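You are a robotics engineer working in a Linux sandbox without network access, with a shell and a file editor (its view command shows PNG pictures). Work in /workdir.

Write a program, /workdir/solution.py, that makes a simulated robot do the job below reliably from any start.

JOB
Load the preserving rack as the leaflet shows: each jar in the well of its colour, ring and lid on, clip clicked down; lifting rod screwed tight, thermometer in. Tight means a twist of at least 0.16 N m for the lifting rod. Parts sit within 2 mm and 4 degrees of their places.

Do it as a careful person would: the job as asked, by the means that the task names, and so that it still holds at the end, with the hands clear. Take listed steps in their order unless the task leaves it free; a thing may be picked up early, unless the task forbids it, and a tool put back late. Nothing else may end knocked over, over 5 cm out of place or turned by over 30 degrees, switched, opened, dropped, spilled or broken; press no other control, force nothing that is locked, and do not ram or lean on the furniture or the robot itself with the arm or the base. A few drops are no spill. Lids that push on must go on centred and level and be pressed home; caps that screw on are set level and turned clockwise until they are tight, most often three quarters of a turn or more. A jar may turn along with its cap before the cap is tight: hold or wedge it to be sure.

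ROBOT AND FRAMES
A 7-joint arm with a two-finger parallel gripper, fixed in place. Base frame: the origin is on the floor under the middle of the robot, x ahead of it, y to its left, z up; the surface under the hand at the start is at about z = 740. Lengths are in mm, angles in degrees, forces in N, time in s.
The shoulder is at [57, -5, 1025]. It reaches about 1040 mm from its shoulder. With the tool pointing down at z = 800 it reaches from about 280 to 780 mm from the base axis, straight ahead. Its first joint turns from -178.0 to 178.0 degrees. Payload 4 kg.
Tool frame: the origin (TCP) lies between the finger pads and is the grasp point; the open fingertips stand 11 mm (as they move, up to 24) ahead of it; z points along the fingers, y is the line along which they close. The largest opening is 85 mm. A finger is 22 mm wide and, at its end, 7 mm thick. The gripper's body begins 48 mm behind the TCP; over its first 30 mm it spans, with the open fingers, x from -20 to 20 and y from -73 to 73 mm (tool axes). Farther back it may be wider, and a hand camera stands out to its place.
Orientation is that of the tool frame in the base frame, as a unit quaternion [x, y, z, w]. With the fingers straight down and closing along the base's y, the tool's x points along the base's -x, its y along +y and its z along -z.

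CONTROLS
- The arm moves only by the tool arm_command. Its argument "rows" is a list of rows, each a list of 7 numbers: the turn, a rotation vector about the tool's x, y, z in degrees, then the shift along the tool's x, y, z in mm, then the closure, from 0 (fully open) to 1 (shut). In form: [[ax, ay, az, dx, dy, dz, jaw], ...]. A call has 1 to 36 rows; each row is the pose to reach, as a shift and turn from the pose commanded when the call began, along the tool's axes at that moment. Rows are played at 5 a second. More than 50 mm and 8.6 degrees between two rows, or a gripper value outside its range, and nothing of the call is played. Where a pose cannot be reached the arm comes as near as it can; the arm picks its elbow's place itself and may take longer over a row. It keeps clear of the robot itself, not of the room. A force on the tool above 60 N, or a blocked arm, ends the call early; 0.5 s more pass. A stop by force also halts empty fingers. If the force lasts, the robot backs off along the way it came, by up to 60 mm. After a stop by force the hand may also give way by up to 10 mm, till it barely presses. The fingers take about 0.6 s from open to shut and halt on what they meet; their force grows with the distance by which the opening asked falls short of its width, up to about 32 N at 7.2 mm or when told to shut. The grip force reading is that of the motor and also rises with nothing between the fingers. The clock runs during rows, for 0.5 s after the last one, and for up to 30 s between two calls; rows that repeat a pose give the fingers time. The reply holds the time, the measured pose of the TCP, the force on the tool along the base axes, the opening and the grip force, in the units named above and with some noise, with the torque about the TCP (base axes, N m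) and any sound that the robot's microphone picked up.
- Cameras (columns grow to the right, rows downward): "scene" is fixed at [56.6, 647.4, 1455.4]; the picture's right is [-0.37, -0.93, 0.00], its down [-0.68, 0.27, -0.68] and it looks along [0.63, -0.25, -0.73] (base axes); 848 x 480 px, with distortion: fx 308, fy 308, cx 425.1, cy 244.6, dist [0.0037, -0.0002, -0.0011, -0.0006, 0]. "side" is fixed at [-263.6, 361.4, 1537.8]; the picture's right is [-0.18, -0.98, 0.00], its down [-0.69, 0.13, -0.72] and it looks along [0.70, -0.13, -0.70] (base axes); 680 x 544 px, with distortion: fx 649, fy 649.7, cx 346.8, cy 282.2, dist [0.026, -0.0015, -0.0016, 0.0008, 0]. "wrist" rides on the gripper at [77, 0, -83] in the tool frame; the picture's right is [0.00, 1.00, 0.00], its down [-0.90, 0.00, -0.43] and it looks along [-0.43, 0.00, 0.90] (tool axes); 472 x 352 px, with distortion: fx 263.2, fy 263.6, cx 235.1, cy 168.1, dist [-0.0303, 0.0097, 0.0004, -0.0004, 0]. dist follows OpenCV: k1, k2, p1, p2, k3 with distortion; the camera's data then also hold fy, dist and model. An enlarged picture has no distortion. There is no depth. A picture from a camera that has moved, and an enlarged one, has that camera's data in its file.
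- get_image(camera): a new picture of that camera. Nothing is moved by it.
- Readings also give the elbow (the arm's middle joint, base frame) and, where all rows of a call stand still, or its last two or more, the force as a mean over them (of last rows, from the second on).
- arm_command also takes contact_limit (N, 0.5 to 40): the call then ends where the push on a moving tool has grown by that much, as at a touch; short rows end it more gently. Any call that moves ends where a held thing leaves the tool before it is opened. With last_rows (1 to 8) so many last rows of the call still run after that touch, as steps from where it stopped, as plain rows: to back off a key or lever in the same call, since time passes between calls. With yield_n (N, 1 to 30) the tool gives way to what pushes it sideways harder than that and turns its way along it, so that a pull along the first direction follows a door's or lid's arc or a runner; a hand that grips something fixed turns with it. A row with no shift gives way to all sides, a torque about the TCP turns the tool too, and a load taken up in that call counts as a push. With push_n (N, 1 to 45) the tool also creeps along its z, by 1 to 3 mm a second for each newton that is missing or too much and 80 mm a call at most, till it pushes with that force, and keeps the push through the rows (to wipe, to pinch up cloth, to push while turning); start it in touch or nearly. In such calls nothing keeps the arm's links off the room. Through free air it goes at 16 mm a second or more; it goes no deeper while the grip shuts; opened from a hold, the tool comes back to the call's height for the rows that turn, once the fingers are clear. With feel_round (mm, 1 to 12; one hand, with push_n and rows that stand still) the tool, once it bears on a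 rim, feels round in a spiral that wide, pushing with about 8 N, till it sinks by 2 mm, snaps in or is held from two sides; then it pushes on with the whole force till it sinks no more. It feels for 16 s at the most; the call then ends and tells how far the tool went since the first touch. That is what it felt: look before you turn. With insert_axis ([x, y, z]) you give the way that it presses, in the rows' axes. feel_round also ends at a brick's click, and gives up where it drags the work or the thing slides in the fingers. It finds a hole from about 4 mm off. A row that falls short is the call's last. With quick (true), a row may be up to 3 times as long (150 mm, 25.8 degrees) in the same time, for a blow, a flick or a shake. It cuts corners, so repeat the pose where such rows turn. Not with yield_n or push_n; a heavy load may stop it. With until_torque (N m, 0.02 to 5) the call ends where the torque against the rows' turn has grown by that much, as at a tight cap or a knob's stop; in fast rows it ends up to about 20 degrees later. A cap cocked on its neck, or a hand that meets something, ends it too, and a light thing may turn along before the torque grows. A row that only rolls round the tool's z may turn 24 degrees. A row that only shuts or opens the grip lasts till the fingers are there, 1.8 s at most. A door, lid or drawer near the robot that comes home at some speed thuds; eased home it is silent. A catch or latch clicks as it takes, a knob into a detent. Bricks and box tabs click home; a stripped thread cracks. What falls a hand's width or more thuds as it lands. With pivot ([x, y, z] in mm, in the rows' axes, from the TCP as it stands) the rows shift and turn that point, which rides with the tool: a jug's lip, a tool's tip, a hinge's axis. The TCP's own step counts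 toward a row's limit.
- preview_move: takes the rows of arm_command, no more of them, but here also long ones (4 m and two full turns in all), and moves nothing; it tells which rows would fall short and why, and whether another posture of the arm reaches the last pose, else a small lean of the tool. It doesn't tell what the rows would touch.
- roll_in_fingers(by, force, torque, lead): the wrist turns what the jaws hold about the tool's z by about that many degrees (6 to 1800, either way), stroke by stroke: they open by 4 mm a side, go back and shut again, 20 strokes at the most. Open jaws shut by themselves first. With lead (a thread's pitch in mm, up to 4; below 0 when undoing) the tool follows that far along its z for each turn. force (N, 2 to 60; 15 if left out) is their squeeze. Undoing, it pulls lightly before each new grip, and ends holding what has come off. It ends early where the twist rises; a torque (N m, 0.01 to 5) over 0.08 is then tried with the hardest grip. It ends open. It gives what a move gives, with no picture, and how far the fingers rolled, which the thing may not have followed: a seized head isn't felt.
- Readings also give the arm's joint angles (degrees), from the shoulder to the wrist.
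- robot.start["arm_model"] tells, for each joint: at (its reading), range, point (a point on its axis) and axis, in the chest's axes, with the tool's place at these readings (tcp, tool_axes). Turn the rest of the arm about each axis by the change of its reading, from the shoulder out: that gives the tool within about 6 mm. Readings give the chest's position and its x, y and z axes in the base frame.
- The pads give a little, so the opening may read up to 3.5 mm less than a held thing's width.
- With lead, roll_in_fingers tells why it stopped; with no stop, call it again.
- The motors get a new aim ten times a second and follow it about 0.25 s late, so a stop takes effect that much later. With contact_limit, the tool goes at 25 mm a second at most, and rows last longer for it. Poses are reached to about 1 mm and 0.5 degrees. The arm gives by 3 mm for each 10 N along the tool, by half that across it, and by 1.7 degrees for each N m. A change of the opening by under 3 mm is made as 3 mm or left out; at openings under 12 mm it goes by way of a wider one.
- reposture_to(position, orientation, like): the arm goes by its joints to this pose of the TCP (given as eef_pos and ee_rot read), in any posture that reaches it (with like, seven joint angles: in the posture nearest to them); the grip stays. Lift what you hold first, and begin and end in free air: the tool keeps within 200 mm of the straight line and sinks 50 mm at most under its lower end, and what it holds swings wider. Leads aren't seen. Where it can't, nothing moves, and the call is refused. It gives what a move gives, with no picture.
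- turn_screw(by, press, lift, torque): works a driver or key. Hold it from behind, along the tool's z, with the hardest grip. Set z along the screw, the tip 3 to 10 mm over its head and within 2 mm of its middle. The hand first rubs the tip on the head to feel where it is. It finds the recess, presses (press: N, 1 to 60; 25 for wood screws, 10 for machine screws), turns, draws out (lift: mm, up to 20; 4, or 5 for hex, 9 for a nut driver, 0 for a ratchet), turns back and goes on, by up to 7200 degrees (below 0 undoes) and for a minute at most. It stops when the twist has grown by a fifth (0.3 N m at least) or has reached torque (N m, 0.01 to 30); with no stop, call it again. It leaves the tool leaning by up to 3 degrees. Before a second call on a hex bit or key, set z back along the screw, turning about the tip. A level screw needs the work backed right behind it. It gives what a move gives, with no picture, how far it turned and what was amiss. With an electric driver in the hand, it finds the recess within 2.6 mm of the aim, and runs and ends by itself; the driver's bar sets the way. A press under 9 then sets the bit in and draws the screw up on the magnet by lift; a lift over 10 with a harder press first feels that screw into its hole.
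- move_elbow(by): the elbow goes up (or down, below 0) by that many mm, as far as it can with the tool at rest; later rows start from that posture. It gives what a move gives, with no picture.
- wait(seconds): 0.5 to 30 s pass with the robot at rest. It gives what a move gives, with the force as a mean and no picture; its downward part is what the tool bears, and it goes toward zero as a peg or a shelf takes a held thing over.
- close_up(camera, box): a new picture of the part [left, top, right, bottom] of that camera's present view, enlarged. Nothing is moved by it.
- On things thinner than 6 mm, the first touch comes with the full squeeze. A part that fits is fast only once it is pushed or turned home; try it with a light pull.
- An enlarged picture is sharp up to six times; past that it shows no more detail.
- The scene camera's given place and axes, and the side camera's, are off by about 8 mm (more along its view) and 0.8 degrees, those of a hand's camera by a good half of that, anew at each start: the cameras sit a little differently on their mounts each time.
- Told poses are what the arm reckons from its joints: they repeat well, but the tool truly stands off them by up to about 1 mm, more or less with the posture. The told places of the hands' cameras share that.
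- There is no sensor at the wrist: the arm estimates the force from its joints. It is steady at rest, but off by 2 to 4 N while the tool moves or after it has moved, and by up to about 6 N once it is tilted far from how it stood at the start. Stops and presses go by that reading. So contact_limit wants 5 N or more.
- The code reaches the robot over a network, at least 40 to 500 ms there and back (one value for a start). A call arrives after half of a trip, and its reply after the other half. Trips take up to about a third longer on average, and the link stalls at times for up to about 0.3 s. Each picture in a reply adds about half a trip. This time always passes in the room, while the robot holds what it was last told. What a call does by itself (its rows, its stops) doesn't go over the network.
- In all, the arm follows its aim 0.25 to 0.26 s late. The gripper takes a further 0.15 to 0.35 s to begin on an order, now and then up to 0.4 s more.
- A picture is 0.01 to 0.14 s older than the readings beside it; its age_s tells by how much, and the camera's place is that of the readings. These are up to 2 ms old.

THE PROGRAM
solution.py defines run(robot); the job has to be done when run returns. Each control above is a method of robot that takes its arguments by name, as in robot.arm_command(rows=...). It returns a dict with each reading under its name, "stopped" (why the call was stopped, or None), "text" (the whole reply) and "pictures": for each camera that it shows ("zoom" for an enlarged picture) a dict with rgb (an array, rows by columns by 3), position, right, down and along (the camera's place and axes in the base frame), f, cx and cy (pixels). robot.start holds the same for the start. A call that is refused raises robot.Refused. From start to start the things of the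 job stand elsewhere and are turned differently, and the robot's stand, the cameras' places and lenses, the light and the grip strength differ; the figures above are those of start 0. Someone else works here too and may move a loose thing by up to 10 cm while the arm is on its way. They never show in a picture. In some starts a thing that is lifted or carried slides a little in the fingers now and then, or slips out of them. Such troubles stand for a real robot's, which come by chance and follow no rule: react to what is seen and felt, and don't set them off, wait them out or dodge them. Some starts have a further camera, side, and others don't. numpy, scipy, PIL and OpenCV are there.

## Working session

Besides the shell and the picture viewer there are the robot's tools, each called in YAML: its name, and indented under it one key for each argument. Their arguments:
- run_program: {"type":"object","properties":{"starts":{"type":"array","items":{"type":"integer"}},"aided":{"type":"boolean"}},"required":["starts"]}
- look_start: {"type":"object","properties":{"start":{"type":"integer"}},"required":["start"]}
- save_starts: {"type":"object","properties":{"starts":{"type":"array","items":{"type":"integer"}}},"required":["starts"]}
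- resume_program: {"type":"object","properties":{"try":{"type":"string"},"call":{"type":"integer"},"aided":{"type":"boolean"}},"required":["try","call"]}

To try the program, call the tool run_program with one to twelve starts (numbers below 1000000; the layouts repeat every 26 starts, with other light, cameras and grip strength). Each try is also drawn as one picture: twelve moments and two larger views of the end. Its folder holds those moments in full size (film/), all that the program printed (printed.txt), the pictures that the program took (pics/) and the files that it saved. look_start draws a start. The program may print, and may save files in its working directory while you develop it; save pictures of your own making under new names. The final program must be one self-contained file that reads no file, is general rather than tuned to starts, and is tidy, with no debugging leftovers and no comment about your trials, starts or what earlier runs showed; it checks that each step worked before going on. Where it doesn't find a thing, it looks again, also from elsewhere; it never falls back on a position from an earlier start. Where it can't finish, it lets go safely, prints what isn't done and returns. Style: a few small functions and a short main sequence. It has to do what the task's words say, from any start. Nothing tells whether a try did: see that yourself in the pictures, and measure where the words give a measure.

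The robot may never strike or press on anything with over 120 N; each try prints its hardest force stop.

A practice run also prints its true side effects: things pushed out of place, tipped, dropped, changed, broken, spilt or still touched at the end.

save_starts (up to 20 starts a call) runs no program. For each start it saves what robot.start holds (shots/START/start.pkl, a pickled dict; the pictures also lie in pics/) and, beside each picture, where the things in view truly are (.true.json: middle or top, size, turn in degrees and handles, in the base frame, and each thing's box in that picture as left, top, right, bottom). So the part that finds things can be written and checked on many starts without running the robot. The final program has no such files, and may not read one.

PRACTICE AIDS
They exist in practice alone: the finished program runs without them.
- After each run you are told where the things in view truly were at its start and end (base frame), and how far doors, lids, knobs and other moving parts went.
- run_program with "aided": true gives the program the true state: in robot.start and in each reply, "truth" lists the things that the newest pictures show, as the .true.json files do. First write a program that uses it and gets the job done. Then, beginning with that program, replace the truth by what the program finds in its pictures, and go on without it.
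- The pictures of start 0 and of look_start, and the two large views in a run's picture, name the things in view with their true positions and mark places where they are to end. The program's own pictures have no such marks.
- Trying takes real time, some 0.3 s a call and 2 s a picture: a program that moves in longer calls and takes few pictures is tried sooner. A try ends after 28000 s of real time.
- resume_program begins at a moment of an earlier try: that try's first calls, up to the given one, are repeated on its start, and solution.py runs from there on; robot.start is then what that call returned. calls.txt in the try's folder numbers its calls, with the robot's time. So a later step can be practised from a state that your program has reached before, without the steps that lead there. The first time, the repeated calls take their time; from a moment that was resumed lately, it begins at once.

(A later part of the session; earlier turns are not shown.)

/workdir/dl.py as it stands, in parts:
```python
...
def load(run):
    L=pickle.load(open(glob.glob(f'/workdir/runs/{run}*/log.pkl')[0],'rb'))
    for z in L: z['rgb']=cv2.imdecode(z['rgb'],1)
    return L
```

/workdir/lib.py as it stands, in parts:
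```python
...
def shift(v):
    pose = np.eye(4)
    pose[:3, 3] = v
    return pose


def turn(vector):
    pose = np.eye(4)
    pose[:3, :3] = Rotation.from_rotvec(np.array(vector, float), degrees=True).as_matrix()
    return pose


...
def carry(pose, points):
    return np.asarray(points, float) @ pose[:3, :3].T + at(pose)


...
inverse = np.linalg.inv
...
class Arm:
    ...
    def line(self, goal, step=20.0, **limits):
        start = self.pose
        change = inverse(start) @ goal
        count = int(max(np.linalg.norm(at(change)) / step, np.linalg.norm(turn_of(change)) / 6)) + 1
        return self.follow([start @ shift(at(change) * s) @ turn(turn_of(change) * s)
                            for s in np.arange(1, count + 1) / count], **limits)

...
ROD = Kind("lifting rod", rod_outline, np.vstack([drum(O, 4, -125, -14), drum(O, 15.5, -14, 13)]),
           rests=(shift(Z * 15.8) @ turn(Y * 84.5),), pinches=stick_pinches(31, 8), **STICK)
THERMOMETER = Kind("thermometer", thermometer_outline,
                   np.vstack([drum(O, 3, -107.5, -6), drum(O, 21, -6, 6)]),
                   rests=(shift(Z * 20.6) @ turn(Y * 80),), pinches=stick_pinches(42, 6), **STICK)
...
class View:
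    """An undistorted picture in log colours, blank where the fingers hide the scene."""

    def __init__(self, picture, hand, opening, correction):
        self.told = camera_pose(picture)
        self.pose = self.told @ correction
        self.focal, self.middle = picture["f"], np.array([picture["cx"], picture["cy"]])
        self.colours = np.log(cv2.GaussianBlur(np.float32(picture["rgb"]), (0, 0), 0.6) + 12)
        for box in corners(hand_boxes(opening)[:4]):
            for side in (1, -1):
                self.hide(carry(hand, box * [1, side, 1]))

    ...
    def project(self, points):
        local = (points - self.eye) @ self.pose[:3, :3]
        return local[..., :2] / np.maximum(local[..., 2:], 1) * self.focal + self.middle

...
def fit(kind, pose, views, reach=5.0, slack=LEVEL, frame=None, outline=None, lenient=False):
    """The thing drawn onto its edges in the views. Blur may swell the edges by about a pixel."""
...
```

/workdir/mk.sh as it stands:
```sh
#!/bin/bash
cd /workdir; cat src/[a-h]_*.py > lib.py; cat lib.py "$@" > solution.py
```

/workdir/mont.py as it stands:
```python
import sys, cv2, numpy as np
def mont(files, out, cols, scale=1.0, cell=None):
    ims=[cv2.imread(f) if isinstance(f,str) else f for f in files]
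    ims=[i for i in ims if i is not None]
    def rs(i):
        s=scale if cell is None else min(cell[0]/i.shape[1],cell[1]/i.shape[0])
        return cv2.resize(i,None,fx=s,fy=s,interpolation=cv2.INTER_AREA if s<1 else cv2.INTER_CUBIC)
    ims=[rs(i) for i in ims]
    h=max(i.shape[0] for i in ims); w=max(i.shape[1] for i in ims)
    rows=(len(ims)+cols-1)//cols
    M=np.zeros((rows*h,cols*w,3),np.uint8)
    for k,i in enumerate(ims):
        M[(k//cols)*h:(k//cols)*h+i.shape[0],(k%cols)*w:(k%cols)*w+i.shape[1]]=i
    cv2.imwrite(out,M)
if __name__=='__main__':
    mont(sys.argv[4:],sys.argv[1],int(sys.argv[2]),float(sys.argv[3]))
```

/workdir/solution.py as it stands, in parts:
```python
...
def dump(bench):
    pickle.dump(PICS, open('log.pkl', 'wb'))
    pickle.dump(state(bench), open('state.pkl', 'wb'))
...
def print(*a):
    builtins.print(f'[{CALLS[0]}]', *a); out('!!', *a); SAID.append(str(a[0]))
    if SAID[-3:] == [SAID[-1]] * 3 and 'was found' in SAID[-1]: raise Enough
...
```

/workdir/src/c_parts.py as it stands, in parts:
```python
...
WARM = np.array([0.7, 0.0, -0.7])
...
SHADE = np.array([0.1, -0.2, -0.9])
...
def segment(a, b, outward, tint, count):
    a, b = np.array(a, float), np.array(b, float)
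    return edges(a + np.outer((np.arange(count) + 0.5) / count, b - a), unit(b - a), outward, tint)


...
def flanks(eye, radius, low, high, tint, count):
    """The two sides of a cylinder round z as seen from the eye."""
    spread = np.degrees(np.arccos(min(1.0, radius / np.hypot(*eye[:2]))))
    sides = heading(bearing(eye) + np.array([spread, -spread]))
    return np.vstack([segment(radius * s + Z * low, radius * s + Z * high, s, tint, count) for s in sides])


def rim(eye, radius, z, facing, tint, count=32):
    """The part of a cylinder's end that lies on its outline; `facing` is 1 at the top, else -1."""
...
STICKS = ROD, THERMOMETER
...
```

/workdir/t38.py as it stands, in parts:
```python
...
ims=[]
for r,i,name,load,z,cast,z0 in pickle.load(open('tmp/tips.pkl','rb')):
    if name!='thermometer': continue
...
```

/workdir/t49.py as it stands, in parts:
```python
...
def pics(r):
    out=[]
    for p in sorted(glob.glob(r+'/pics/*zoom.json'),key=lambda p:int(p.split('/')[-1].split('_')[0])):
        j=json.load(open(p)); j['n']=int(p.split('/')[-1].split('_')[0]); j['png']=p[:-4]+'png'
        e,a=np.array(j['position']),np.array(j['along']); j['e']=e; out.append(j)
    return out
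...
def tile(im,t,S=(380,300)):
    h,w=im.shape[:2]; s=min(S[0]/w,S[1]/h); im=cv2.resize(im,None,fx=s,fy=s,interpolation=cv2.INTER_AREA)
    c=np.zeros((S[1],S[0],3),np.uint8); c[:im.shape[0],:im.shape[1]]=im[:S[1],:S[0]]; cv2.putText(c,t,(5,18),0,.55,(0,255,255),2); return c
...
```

```bash
cd /workdir; cp solution_v44.py solution.py; grep -h "TEST [0-9]\|Traceback" runs/046_start*/log.txt | awk '{print $5, ($0 ~ /FAIL/ ? "FAIL" : "OK")}' | sort | uniq -c; grep -h "FAIL" runs/046_start*/log.txt | cut -c1-170; awk '$1>=950 && $1<=1015' runs/044_start117/calls.txt | cut -d' ' -f1,2,4 | tr '\n' ';'; echo; awk '$1>=1315 && $1<=1350' runs/044_start117/calls.txt | cut -d' ' -f1,2,4 | tr '\n' ';'
python - <<'E'
import cv2,sys
sys.path.insert(0,'.')
from t49 import *
ims=[]
for n in (1010,1014,1376,1381,1438,1442,1556,1560):
    try: ims.append(tile(cv2.imread(f'runs/044_start117/pics/{n}_zoom.png'),str(n),(640,480)))
    except Exception as e: print(n,'none')
mont(ims,'tmp/m.png',3,1)
print([j['n'] for j in pics('runs/044_start117') if j['n']>1500])
E
```

```text
     29 0 OK
     32 1 OK
950 1319.9 close_up;951 1320.5 preview_move;952 1325.2 arm_command;953 1326.4 wait;954 1326.6 close_up;955 1327.8 arm_command;956 1328.9 arm_command;957 1330.2 arm_command;958 1331.1 arm_command;959 1332.1 arm_command;960 1333.1 arm_command;961 1334.3 arm_command;962 1335.2 arm_command;963 1336.2 arm_command;964 1337.3 arm_command;965 1338.6 arm_command;966 1339.5 arm_command;967 1340.5 arm_command;968 1341.5 arm_command;969 1342.7 arm_command;970 1343.7 arm_command;971 1344.6 arm_command;972 1345.7 arm_command;973 1346.9 arm_command;974 1347.8 arm_command;975 1348.8 arm_command;976 1349.9 arm_command;977 1351.1 arm_command;978 1352.0 arm_command;979 1353.2 arm_command;980 1354.8 arm_command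;981 1355.7 arm_command;982 1356.6 arm_command;983 1358.1 arm_command;984 1359.0 arm_command;985 1359.9 arm_command;986 1361.1 arm_command;987 1362.2 arm_command;988 1363.2 arm_command;989 1364.1 arm_command;990 1365.0 arm_command;991 1365.3 preview_move;992 1372.2 arm_command;993 1373.5 arm_command;994 1374.7 arm_command;995 1376.8 arm_command;996 1378.7 arm_command;997 1380.8 arm_command;998 1381.0 preview_move;999 1385.0 arm_command;1000 1386.1 reposture_to;1001 1386.3 preview_move;1002 1389.3 arm_command;1003 1390.6 wait;1004 1390.8 close_up;1005 1391.1 preview_move;1006 1392.8 arm_command;1007 1394.0 wait;1008 1394.2 close_up;1009 1394.6 preview_move;1010 1396.4 arm_command;1011 1397.6 wait;1012 1397.8 close_up;1013 1398.2 preview_move;1014 1400.1 arm_command;1015 1401.3 wait;
1315 1957.3 arm_command;1316 1958.4 arm_command;1317 1959.6 arm_command;1318 1960.5 arm_command;1319 1961.5 arm_command;1320 1962.6 arm_command;1321 1963.8 arm_command;1322 1964.7 arm_command;1323 1965.6 arm_command;1324 1966.8 arm_command;1325 1969.8 arm_command;1326 1970.7 arm_command;1327 1973.0 arm_command;1328 1975.1 arm_command;1329 1976.8 arm_command;1330 1977.1 preview_move;1331 1980.4 arm_command;1332 1981.6 reposture_to;1333 1981.9 preview_move;1334 1985.8 arm_command;1335 1987.0 wait;1336 1987.2 close_up;1337 1987.6 preview_move;1338 1990.0 arm_command;1339 1991.2 wait;1340 1991.5 close_up;1341 1991.8 preview_move;1342 1993.5 arm_command;1343 1994.8 wait;1344 1995.0 close_up;1345 1995.3 preview_move;1346 1997.8 arm_command;1347 1999.0 wait;1348 1999.2 close_up;1349 1999.6 preview_move;1350 2001.3 arm_command;1556 none
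[1503, 1507, 1511, 1515, 1519, 1523, 1541, 1555, 1560][ WARN:0@0.043] global loadsave.cpp:275 findDecoder imread_('runs/044_start117/pics/1556_zoom.png'): can't open/read file: check file path/integrity
```

View /workdir/tmp/m.png

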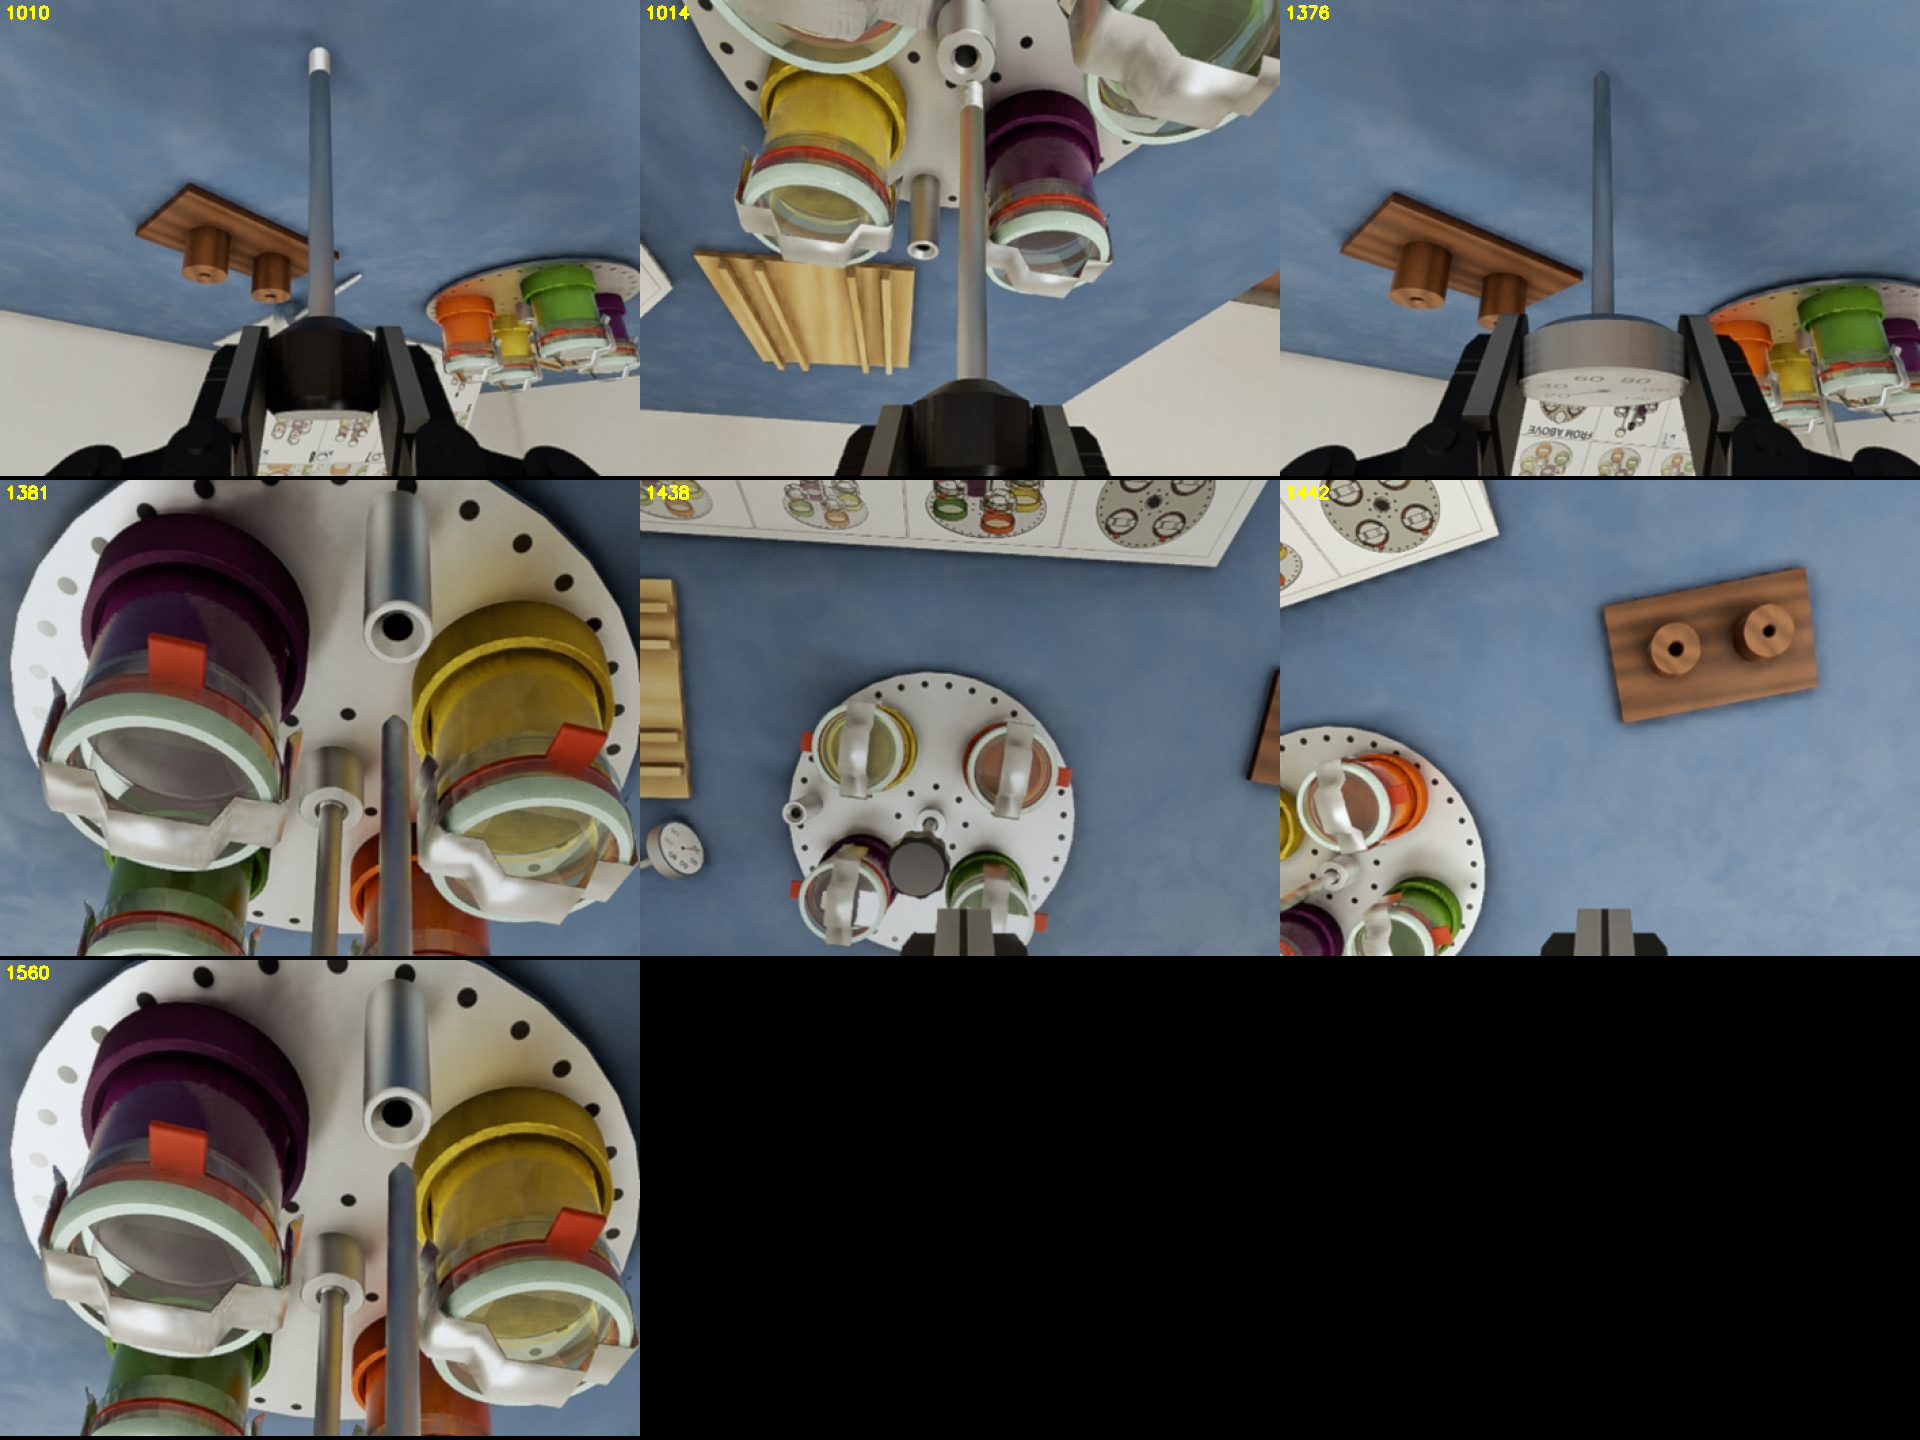

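```bash
cd /workdir; for r in runs/03[89]_start* runs/04[0-4]_start*; do sed -E "s/^\[[0-9]+\] //; s/(green|purple|orange|yellow) //" $r/printed.txt | sort -u; done | sort | uniq -c | sort -rn | head -50; grep -l "not go in\|stay upright\|not upright" runs/03[89]_start*/printed.txt runs/04[0-4]_start*/printed.txt | xargs grep "not go in\|stay upright\|not upright"
```

```text
      8 Trouble: the jar is not where it should be
      8 Trouble: the clip did not arrive
      7 Trouble: the fingers missed the clip
      7 Trouble: the clip did not come up
      5 Trouble: the jar did not come up
      5 Trouble: the fingers missed the jar
      4 Trouble: the ring did not arrive
      4 Trouble: the hand met something at the clip
      4 TROUBLE gave up
      3 Trouble: the fingers missed the lid
      2 Trouble: the thermometer did not stay upright
      2 Trouble: the thermometer did not come up
      2 Trouble: the lifting rod is not where it should be
      2 Trouble: the lid did not arrive
      2 Trouble: the hand met something at the lid
      2 Trouble: the clip is not where it should be
      2 Trouble: no room for the hand at the thermometer
      2 Trouble: no clip can be taken
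      1 Trouble: the thermometer is not upright in the fingers
      1 Trouble: the thermometer does not go in
      1 Trouble: the thermometer did not arrive
      1 Trouble: the ring is not in the fingers
      1 Trouble: the ring did not come up
      1 Trouble: the lifting rod is not upright in the fingers
      1 Trouble: the lifting rod does not go in
      1 Trouble: the lifting rod did not come up
      1 Trouble: the lifting rod did not arrive
      1 Trouble: the lid does not go on
      1 Trouble: the lid did not come up
      1 Trouble: the jar does not go in
      1 Trouble: the jar did not arrive
      1 Trouble: the hand met something at the jar
      1 Trouble: the fingers missed the ring
      1 Trouble: no way to bring the lid to its place
      1 Trouble: no way to bring the clip to its place
      1 Trouble: no room for the hand at the ring
      1 Trouble: no room for the hand at the clip
      1 Trouble: no ring was found
      1 Trouble: no free way for the arm
      1 TROUBLE 
runs/038_start50/printed.txt:[725] Trouble: the thermometer does not go in
runs/041_start73/printed.txt:[245] Trouble: the orange jar does not go in
runs/041_start97/printed.txt:[858] Trouble: the thermometer did not stay upright
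runs/042_start92/printed.txt:[686] Trouble: the lifting rod is not upright in the fingers
runs/042_start92/printed.txt:[810] Trouble: the lifting rod is not upright in the fingers
runs/042_start92/printed.txt:[942] Trouble: the lifting rod is not upright in the fingers
runs/044_start100/printed.txt:Trouble: the thermometer is not upright in the fingers
runs/044_start117/printed.txt:Trouble: the lifting rod does not go in
runs/044_start117/printed.txt:Trouble: the thermometer did not stay upright
```

```bash
cd /workdir; ./mk.sh; cp solution_v44.py solution.py; cat > t52.py <<'E'
"collects (gauge picture, delivery picture) pairs of sticks"
import pickle,glob,sys
out=[]
for r in sorted(glob.glob('runs/03[89]_start*')+glob.glob('runs/04[0-3]_start*')):
    try: P=pickle.load(open(r+'/log.pkl','rb')); SS=pickle.load(open(r+'/states.pkl','rb'))
    except Exception: continue
    s=SS[min(SS)]
    for a,b in zip(P,P[1:]):
        if a['name']=='regauge' and a['fits'] and a['fits'][0][0] in('lifting rod','thermometer') and b['name']=='check_rack':
            out.append((r[5:],a,b,s['cast']))
print(len(out)); pickle.dump(out,open('tmp/tips.pkl','wb'))
E
python t52.py; cat > t53.py <<'E'
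import pickle,sys,lib
from lib import *
from mont import mont
np.set_printoptions(suppress=True,precision=1,linewidth=200)
D=pickle.load(open('tmp/tips.pkl','rb'))
def view(z,cast):
    v=View(dict(z,rgb=cv2.imdecode(z['rgb'],1)),z['tool'],z['width'],z['correction']); v.colours-=cast; return v
def case(d):
    r,a,b,cast=d; name,_,pose,m=a['fits'][0]; k=ROD if name=='lifting rod' else THERMOMETER
    return r,k,b['tool']@inverse(a['tool'])@pose,view(b,cast),b
if __name__=='__main__':
  ims=[]
  for i,d in enumerate(D):
    r,k,pose,v,b=case(d); tip=Z*k.body[:,2].min()
    u=v.project(carry(pose,tip)); px=np.linalg.norm(carry(pose,tip)-v.eye)/v.focal
    M=np.array([[px*5,0,50-u[0]*px*5],[0,px*5,60-u[1]*px*5]]); im=cv2.warpAffine(cv2.imdecode(b['rgb'],1)[...,::-1].copy(),M,(100,150))
    cv2.line(im,(0,60),(25,60),(0,0,255),1); cv2.line(im,(75,60),(99,60),(0,0,255),1); cv2.putText(im,str(i),(2,12),0,.4,(0,255,255),1); ims.append(im)
  mont(ims,'tmp/m.png',19,1)
E
python t53.py
```

```text
88
```

View /workdir/tmp/m.png

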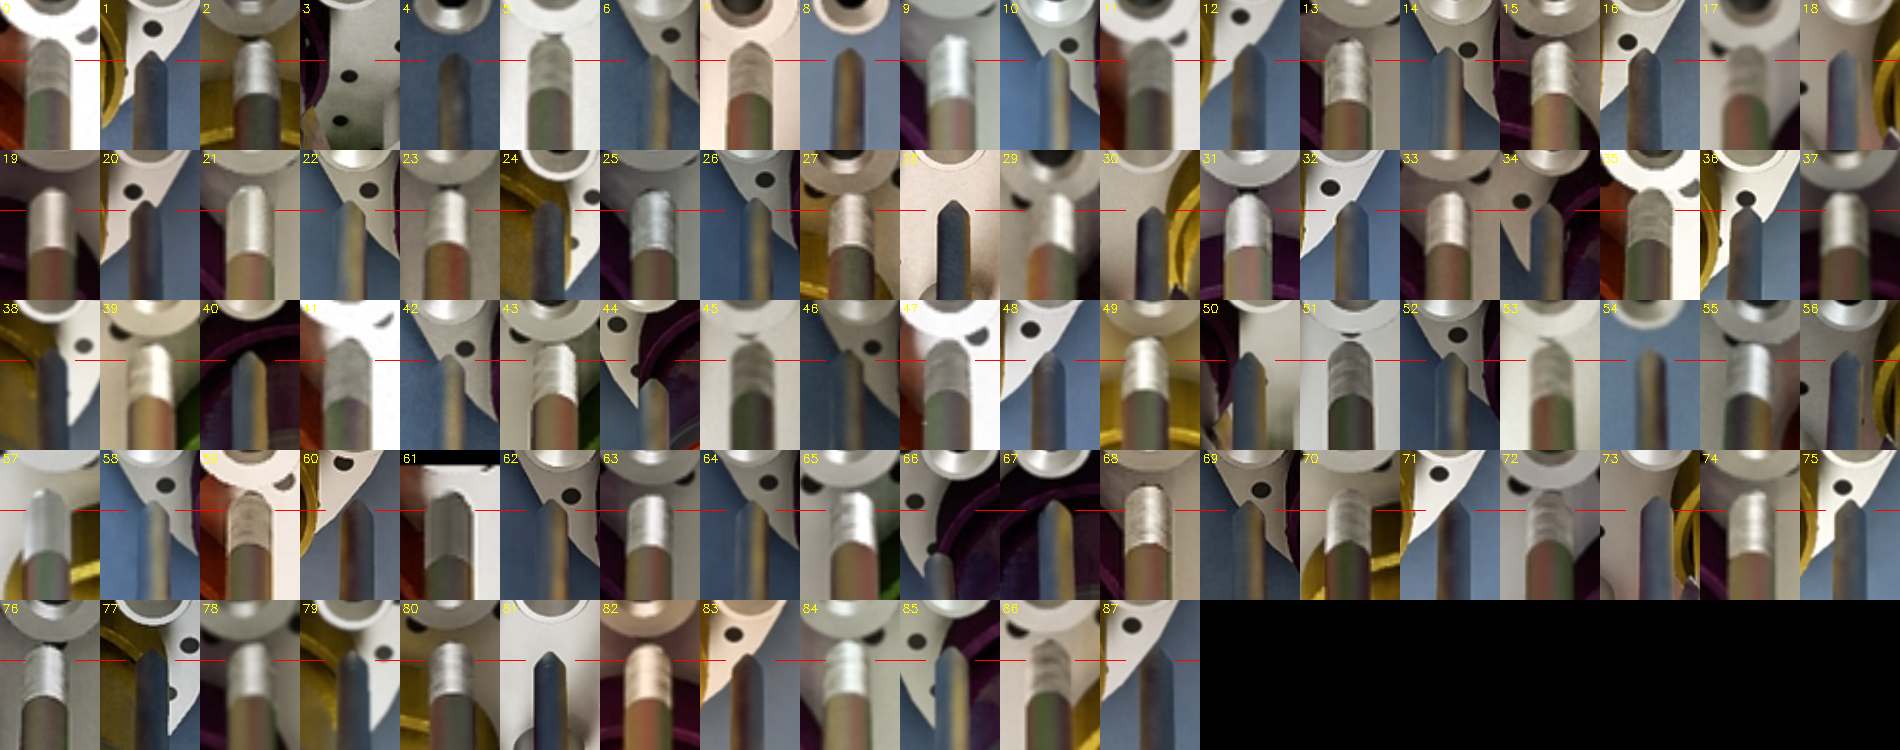

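```bash
cd /workdir; cat > t54.py <<'E'
from t53 import *
def test(k,pose,v,b,reach):
    tipo=rod_tip if k is ROD else thermometer_tip; tip=Z*k.body[:,2].min()
    s=fit(k,pose,[v],reach,(0,0.3,0,0.5,5,0.5),b['tool']@shift(Z*15),outline=tipo,lenient=True)
    return s.match,np.linalg.norm(carry(s.pose,tip)-carry(pose,tip))
for reach in (2,4):
  for kind in STICKS:
    print(reach,kind.name)
    rows={}
    for i,d in enumerate(D):
        r,k,pose,v,b=case(d)
        if k is not kind: continue
        F=b['tool']@shift(Z*15)
        for a in (0,2.5,-2.5,5,-5):
            rows.setdefault(a,[]).append((i,*test(k,F@turn(Y*a)@inverse(F)@pose,v,b,reach)))
    print('  nominal odd:',' '.join(f'{i}:{m:.2f}/{d:.1f}' for i,m,d in rows[0] if m<.6 or d>1.2))
    for a in rows: print('  ',a,'steady share',np.mean([m>.45 and d<1.5 for i,m,d in rows[a]]).round(2))
E
python t54.py
```

```text
2 lifting rod
  nominal odd: 2:0.78/1.2 5:0.98/1.5 49:0.72/1.3 68:0.82/1.9 76:0.91/1.2
   0 steady share 0.95
   2.5 steady share 0.16
   -2.5 steady share 0.0
   5 steady share 0.33
   -5 steady share 0.4
2 thermometer
  nominal odd: 3:0.17/0.3 6:0.77/1.3 10:0.70/1.3 12:0.99/1.4 16:1.00/1.3 18:0.53/1.4 26:0.89/1.2 30:0.93/1.4 36:1.00/2.3 38:0.95/1.6 44:0.60/3.9 60:0.71/2.7 66:0.70/3.0 73:0.69/1.9 85:0.84/1.5 87:0.89/1.5
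   0 steady share 0.82
   2.5 steady share 0.27
   -2.5 steady share 0.07
   5 steady share 0.44
   -5 steady share 0.0
4 lifting rod
  nominal odd: 2:0.78/1.2 5:0.98/1.5 49:0.73/1.4 68:0.83/1.8 76:0.92/1.2
   0 steady share 0.95
   2.5 steady share 0.05
   -2.5 steady share 0.0
   5 steady share 0.19
   -5 steady share 0.33
4 thermometer
  nominal odd: 3:0.44/4.7 6:0.77/1.4 10:0.69/1.3 12:0.99/1.4 16:0.98/1.3 18:0.61/6.9 24:0.71/5.0 26:0.89/1.2 30:0.93/1.5 36:1.00/2.3 38:0.94/6.7 44:0.63/1.4 56:0.60/5.3 60:0.71/2.7 66:0.33/4.5 67:0.76/5.1 73:0.68/1.9 77:0.96/5.9 79:0.76/4.6 85:0.65/5.0 87:0.89/1.5
   0 steady share 0.69
   2.5 steady share 0.2
   -2.5 steady share 0.0
   5 steady share 0.2
   -5 steady share 0.02
```

```bash
cd /workdir; cat > t54.py <<'E'
from t53 import *
def end_t(eye): return np.vstack([flanks(eye, 2.75, -104, -99, SHADE, 8), rim(eye, 1.2, -108.5, -1, 1.1 * SHADE, 12)])
def end_r(eye): return np.vstack([rim(eye, 3.7, -112, -1, -WARM, 16), flanks(eye, 3.7, -123, -113, WARM, 4), rim(eye, 3.5, -125, -1, WARM, 16)])
V={'tip':(thermometer_tip,rod_tip),'end':(end_t,end_r)}
C=[case(d) for d in D]
for name,slack in (('tip',(0,0.3,0,0.5,0,0.5)),('end',(0,0.3,0,0.5,0,0.5)),('end',(0,1,0,0,0,0)),('end',(0,1,0,0,.1,0))):
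  for kind in STICKS:
    rows={}
    for i,(r,k,pose,v,b) in enumerate(C):
        if k is not kind: continue
        F=b['tool']@shift(Z*15)
        for a in (0,3,5,8,-3,-5):
            if a and i in (3,44,66): continue
            p=F@turn(Y*a)@inverse(F)@pose
            rows.setdefault(a,{})[i]=fit(k,p,[v],2,slack,F,outline=V[name][k is ROD],lenient=True).match
    real=[round(rows[0].pop(i),2) for i in (3,44,66) if i in rows[0]]
    print(name,slack,kind.name,real)
    for th in (.5,.65,.8): print('    th',th,{a:float(np.mean([m>th for m in rows[a].values()]).round(2)) for a in rows})
r,k,pose,v,b=C[1]; F=b['tool']@shift(Z*15); print(v.project(carry(F@turn(Y*5)@inverse(F)@pose,-Z*107))-v.project(carry(pose,-Z*107)))
E
python t54.py
```

```text
tip (0, 0.3, 0, 0.5, 0, 0.5) lifting rod []
    th 0.5 {0: 1.0, 3: 0.21, 5: 0.4, 8: 0.07, -3: 0.3, -5: 0.33}
    th 0.65 {0: 0.88, 3: 0.0, 5: 0.0, 8: 0.0, -3: 0.0, -5: 0.02}
    th 0.8 {0: 0.44, 3: 0.0, 5: 0.0, 8: 0.0, -3: 0.0, -5: 0.0}
tip (0, 0.3, 0, 0.5, 0, 0.5) thermometer [np.float64(0.17), np.float64(0.63), np.float64(0.48)]
    th 0.5 {0: 0.83, 3: 0.31, 5: 0.33, 8: 0.21, -3: 0.02, -5: 0.0}
    th 0.65 {0: 0.76, 3: 0.21, 5: 0.21, 8: 0.1, -3: 0.0, -5: 0.0}
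    th 0.8 {0: 0.55, 3: 0.05, 5: 0.07, 8: 0.05, -3: 0.0, -5: 0.0}
end (0, 0.3, 0, 0.5, 0, 0.5) lifting rod []
    th 0.5 {0: 0.95, 3: 0.0, 5: 0.05, 8: 0.0, -3: 0.0, -5: 0.05}
    th 0.65 {0: 0.74, 3: 0.0, 5: 0.0, 8: 0.0, -3: 0.0, -5: 0.0}
    th 0.8 {0: 0.3, 3: 0.0, 5: 0.0, 8: 0.0, -3: 0.0, -5: 0.0}
end (0, 0.3, 0, 0.5, 0, 0.5) thermometer [np.float64(0.17), np.float64(0.5), np.float64(0.22)]
    th 0.5 {0: 0.76, 3: 0.19, 5: 0.19, 8: 0.12, -3: 0.0, -5: 0.0}
    th 0.65 {0: 0.57, 3: 0.07, 5: 0.0, 8: 0.05, -3: 0.0, -5: 0.0}
    th 0.8 {0: 0.48, 3: 0.02, 5: 0.0, 8: 0.0, -3: 0.0, -5: 0.0}
end (0, 1, 0, 0, 0, 0) lifting rod []
    th 0.5 {0: 0.93, 3: 0.0, 5: 0.05, 8: 0.0, -3: 0.0, -5: 0.05}
    th 0.65 {0: 0.74, 3: 0.0, 5: 0.0, 8: 0.0, -3: 0.0, -5: 0.0}
    th 0.8 {0: 0.33, 3: 0.0, 5: 0.0, 8: 0.0, -3: 0.0, -5: 0.0}
end (0, 1, 0, 0, 0, 0) thermometer [np.float64(0.23), np.float64(0.35), np.float64(0.22)]
    th 0.5 {0: 0.71, 3: 0.19, 5: 0.17, 8: 0.1, -3: 0.0, -5: 0.0}
    th 0.65 {0: 0.62, 3: 0.1, 5: 0.0, 8: 0.02, -3: 0.0, -5: 0.0}
    th 0.8 {0: 0.45, 3: 0.02, 5: 0.0, 8: 0.0, -3: 0.0, -5: 0.0}
end (0, 1, 0, 0, 0.1, 0) lifting rod []
    th 0.5 {0: 0.95, 3: 0.0, 5: 0.07, 8: 0.0, -3: 0.0, -5: 0.07}
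    th 0.65 {0: 0.86, 3: 0.0, 5: 0.0, 8: 0.0, -3: 0.0, -5: 0.0}
    th 0.8 {0: 0.4, 3: 0.0, 5: 0.0, 8: 0.0, -3: 0.0, -5: 0.0}
end (0, 1, 0, 0, 0.1, 0) thermometer [np.float64(0.23), np.float64(0.5), np.float64(0.21)]
    th 0.5 {0: 0.76, 3: 0.24, 5: 0.14, 8: 0.12, -3: 0.02, -5: 0.0}
    th 0.65 {0: 0.62, 3: 0.07, 5: 0.0, 8: 0.02, -3: 0.0, -5: 0.0}
    th 0.8 {0: 0.48, 3: 0.02, 5: 0.0, 8: 0.0, -3: 0.0, -5: 0.0}
[ -1.1 -22.1]
```

```bash
cd /workdir; cat > t54.py <<'E'
from t53 import *
def split(e,k):
    e=e.copy(); e[:len(e)//2,9:]*=k; return e
def cone(eye,a,b):
    lo,hi=flanks(eye,a[0],a[1],a[1]+1,SHADE,1),flanks(eye,b[0],b[1],b[1]+1,SHADE,1)
    return np.vstack([segment(l[:3],h[:3],l[6:9],SHADE*(1.1+i/100),5) for i,(l,h) in enumerate(zip(lo,hi))])
V={'e2':lambda eye: np.vstack([split(flanks(eye,2.75,-104,-99,SHADE,8),1.01),rim(eye,1.2,-108.5,-1,1.1*SHADE,12)]),
   'cone':lambda eye: cone(eye,(1,-110),(2.75,-106)),
   'cone+rim':lambda eye: np.vstack([cone(eye,(1,-110),(2.75,-106)),rim(eye,1.2,-108.5,-1,1.2*SHADE,12)]),
   'all':lambda eye: np.vstack([flanks(eye,2.75,-100,-60,1.3*SHADE,10),flanks(eye,2.75,-105,-101,SHADE,8),rim(eye,1.2,-108.5,-1,1.1*SHADE,12)]),
   'rim2':lambda eye: np.vstack([flanks(eye,2.75,-100,-60,1.3*SHADE,10),rim(eye,2.75,-106,-1,SHADE,16),rim(eye,1.2,-108.5,-1,1.1*SHADE,12)]),
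}
C=[case(d) for d in D]
def auc(a,b): return np.mean([[x>y for y in b] for x in a])
for name in V:
  for slack in ((0,.3,0,.5,.15,.5),):
    rows={}
    for i,(r,k,pose,v,b) in enumerate(C):
        if k is ROD: continue
        F=b['tool']@shift(Z*15)
        for a in (0,3,5,8,-3,-5):
            if a and i in (3,44,66): continue
            p=F@turn(Y*a)@inverse(F)@pose
            rows.setdefault(a,{})[i]=fit(k,p,[v],2.5,slack,F,outline=V[name],lenient=True).match
    real=[float(round(rows[0].pop(i),2)) for i in (3,44,66)]
    print(name,real,'auc',auc(rows[0].values(),[m for a in (3,5,8) for m in rows[a].values()]).round(3))
    for th in (.3,.45,.6): print('    th',th,{a:float(np.mean([m>th for m in rows[a].values()]).round(2)) for a in rows})
E
python t54.py; for r in runs/038_start* runs/04[0-2]_start*; do awk '/STEP 16/{s=16} /STEP 17/{s=17} /rackcheck/{n=0; on=1} /approach/{if(on&&s>=16&&n>1)print FILENAME,s,n; on=0} /  lower/{n++} END{if(on&&s>=16&&n>1)print FILENAME,s,n}' $r/log.txt; done
```

```text
e2 [0.27, 0.42, 0.25] auc 0.807
    th 0.3 {0: 0.81, 3: 0.45, 5: 0.36, 8: 0.31, -3: 0.29, -5: 0.36}
    th 0.45 {0: 0.71, 3: 0.29, 5: 0.05, 8: 0.19, -3: 0.1, -5: 0.07}
    th 0.6 {0: 0.6, 3: 0.12, 5: 0.0, 8: 0.02, -3: 0.05, -5: 0.0}
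cone [0.15, 0.66, 0.45] auc 0.914
    th 0.3 {0: 0.93, 3: 0.43, 5: 0.19, 8: 0.5, -3: 0.33, -5: 0.33}
    th 0.45 {0: 0.86, 3: 0.26, 5: 0.07, 8: 0.1, -3: 0.1, -5: 0.14}
    th 0.6 {0: 0.76, 3: 0.14, 5: 0.02, 8: 0.05, -3: 0.0, -5: 0.07}
cone+rim [0.2, 0.5, 0.49] auc 0.92
    th 0.3 {0: 0.95, 3: 0.38, 5: 0.21, 8: 0.4, -3: 0.29, -5: 0.33}
    th 0.45 {0: 0.88, 3: 0.29, 5: 0.1, 8: 0.12, -3: 0.12, -5: 0.24}
    th 0.6 {0: 0.81, 3: 0.17, 5: 0.05, 8: 0.05, -3: 0.02, -5: 0.12}
all [0.27, 0.52, 0.21] auc 0.949
    th 0.3 {0: 0.98, 3: 0.48, 5: 0.43, 8: 0.4, -3: 0.33, -5: 0.33}
    th 0.45 {0: 0.95, 3: 0.29, 5: 0.24, 8: 0.07, -3: 0.1, -5: 0.05}
    th 0.6 {0: 0.83, 3: 0.12, 5: 0.12, 8: 0.0, -3: 0.05, -5: 0.0}
rim2 [0.28, 0.56, 0.15] auc 0.953
    th 0.3 {0: 0.98, 3: 0.4, 5: 0.43, 8: 0.33, -3: 0.14, -5: 0.12}
    th 0.45 {0: 0.98, 3: 0.24, 5: 0.29, 8: 0.17, -3: 0.0, -5: 0.0}
    th 0.6 {0: 0.83, 3: 0.1, 5: 0.17, 8: 0.0, -3: 0.0, -5: 0.0}
runs/038_start50/log.txt 17 2
runs/041_start73/log.txt 17 3
```

```bash
cd /workdir; cat > t55.py <<'E'
from t53 import *
new=lambda eye: np.vstack([flanks(eye,2.75,-100,-48,SHADE,14),flanks(eye,2.75,-105,-101,1.01*SHADE,8),rim(eye,1.2,-108.5,-1,1.1*SHADE,12)])
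new2=lambda eye: np.vstack([flanks(eye,2.75,-100,-48,SHADE,14),rim(eye,2.75,-106,-1,1.01*SHADE,16),rim(eye,1.2,-108.5,-1,1.1*SHADE,12)])
for o in (new,new2):
  R=[];Q={}
  for i,d in enumerate(D):
    r,a,b,cast=d; name,p0,p1,m=a['fits'][0]
    if name!='thermometer': continue
    v=view(a,cast); F=a['tool']@shift(Z*15); tip=-Z*107.5
    s,t=(fit(THERMOMETER,p0,[v],9,(0,.3,0,.5,5,.5),F,outline=x,lenient=True) for x in (thermometer_tip,o))
    R.append((s.match,t.match,np.linalg.norm(carry(s.pose,tip)-carry(t.pose,tip))))
    vb=view(b,cast); pose=b['tool']@inverse(a['tool'])@t.pose; F=b['tool']@shift(Z*15)
    for ang in (0,3,5,8,-3,-5):
        if not(ang and i in (3,44,66)): Q.setdefault(ang,{})[i]=fit(THERMOMETER,F@turn(Y*ang)@inverse(F)@pose,[vb],2.5,(0,.3,0,.5,.15,.5),F,outline=o,lenient=True).match
  R=np.array(R); print('old',np.sort(R[:,0])[:6].round(2).tolist(),'new',np.sort(R[:,1])[:6].round(2).tolist(),'diff',np.sort(R[:,2])[-6:].round(1).tolist())
  print([float(round(Q[0].pop(i),2)) for i in (3,44,66)],{a:float(np.mean([m>.45 for m in Q[a].values()]).round(2)) for a in Q})
E
python t55.py
```

```text
old [0.0, 0.84, 0.9, 0.91, 0.92, 0.92] new [0.0, 0.82, 0.82, 0.85, 0.86, 0.87] diff [0.1, 0.1, 0.1, 0.1, 0.1, 0.5]
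[0.18, 0.52, 0.39] {0: 0.95, 3: 0.26, 5: 0.26, 8: 0.1, -3: 0.1, -5: 0.05}
old [0.0, 0.84, 0.9, 0.91, 0.92, 0.92] new [0.0, 0.85, 0.88, 0.88, 0.89, 0.89] diff [0.1, 0.1, 0.1, 0.1, 0.1, 1.4]
[0.0, 0.58, 0.32] {0: 0.95, 3: 0.19, 5: 0.29, 8: 0.17, -3: 0.02, -5: 0.0}
```

```bash
cd /workdir && ls && wc -l src/*.py && diff -r src src_v44; cmp solution.py solution_v44.py && echo same
```

```text
cal0.py
dev.py
dl.py
drops.py
ed.py
g1.py
g2.py
g3.py
geo.py
head.txt
kin0.py
lay.py
lg.sh
lib.py
log.txt
mk.sh
mock.py
mont.py
pics
runs
sh.py
shots
showlog.py
slides.py
smoke.sh
solution.py
solution_v44.py
src
src_v25
src_v31
src_v32
src_v34
src_v37
src_v39
src_v40
src_v41
src_v43
src_v44
start0
t1.py
t10.py
t11.py
t12.py
t13.py
t14.py
t15.py
t16.py
t17.py
t18.py
t19.py
t2.py
t20.py
t21.py
t22.py
t23.py
t24.py
t25.py
t26.py
t27.py
t28.py
t29.py
t3.py
t30.py
t31.py
t32.py
t33.py
t34.py
t35.py
t36.py
t37.py
t38.py
t39.py
t4.py
t40.py
t41.py
t42.py
t43.py
t44.py
t45.py
t46.py
t47.py
t48.py
t49.py
t5.py
t50.py
t51.py
t52.py
t53.py
t54.py
t55.py
t6.py
t7.py
t8.py
t9.py
tmp
top.py
vz.py
xlib.py
xp.py
   92 src/a_base.py
  245 src/b_arm.py
  267 src/c_parts.py
  248 src/d_see.py
  224 src/e_bench.py
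  371 src/f_hand.py
  305 src/g_job.py
   10 src/h_run.py
   44 src/x_collect.py
  111 src/x_dev.py
   18 src/x_run.py
    7 src/x_survey.py
   29 src/x_t.py
   28 src/x_t2.py
 1999 total
diff -r src/c_parts.py src_v44/c_parts.py
200c200
<             + [Pinch(X * 30 - Z * 4.6, unit(Z - X * 0.05), 28, 6.3, 14, 3)])
---
>             + [Pinch(X * 30 - Z * 4.6, unit(Z + X * skew), 28, 6.3, 14, 3) for skew in (-0.05, 0.2)])
Only in src: x_t2.py
same
```

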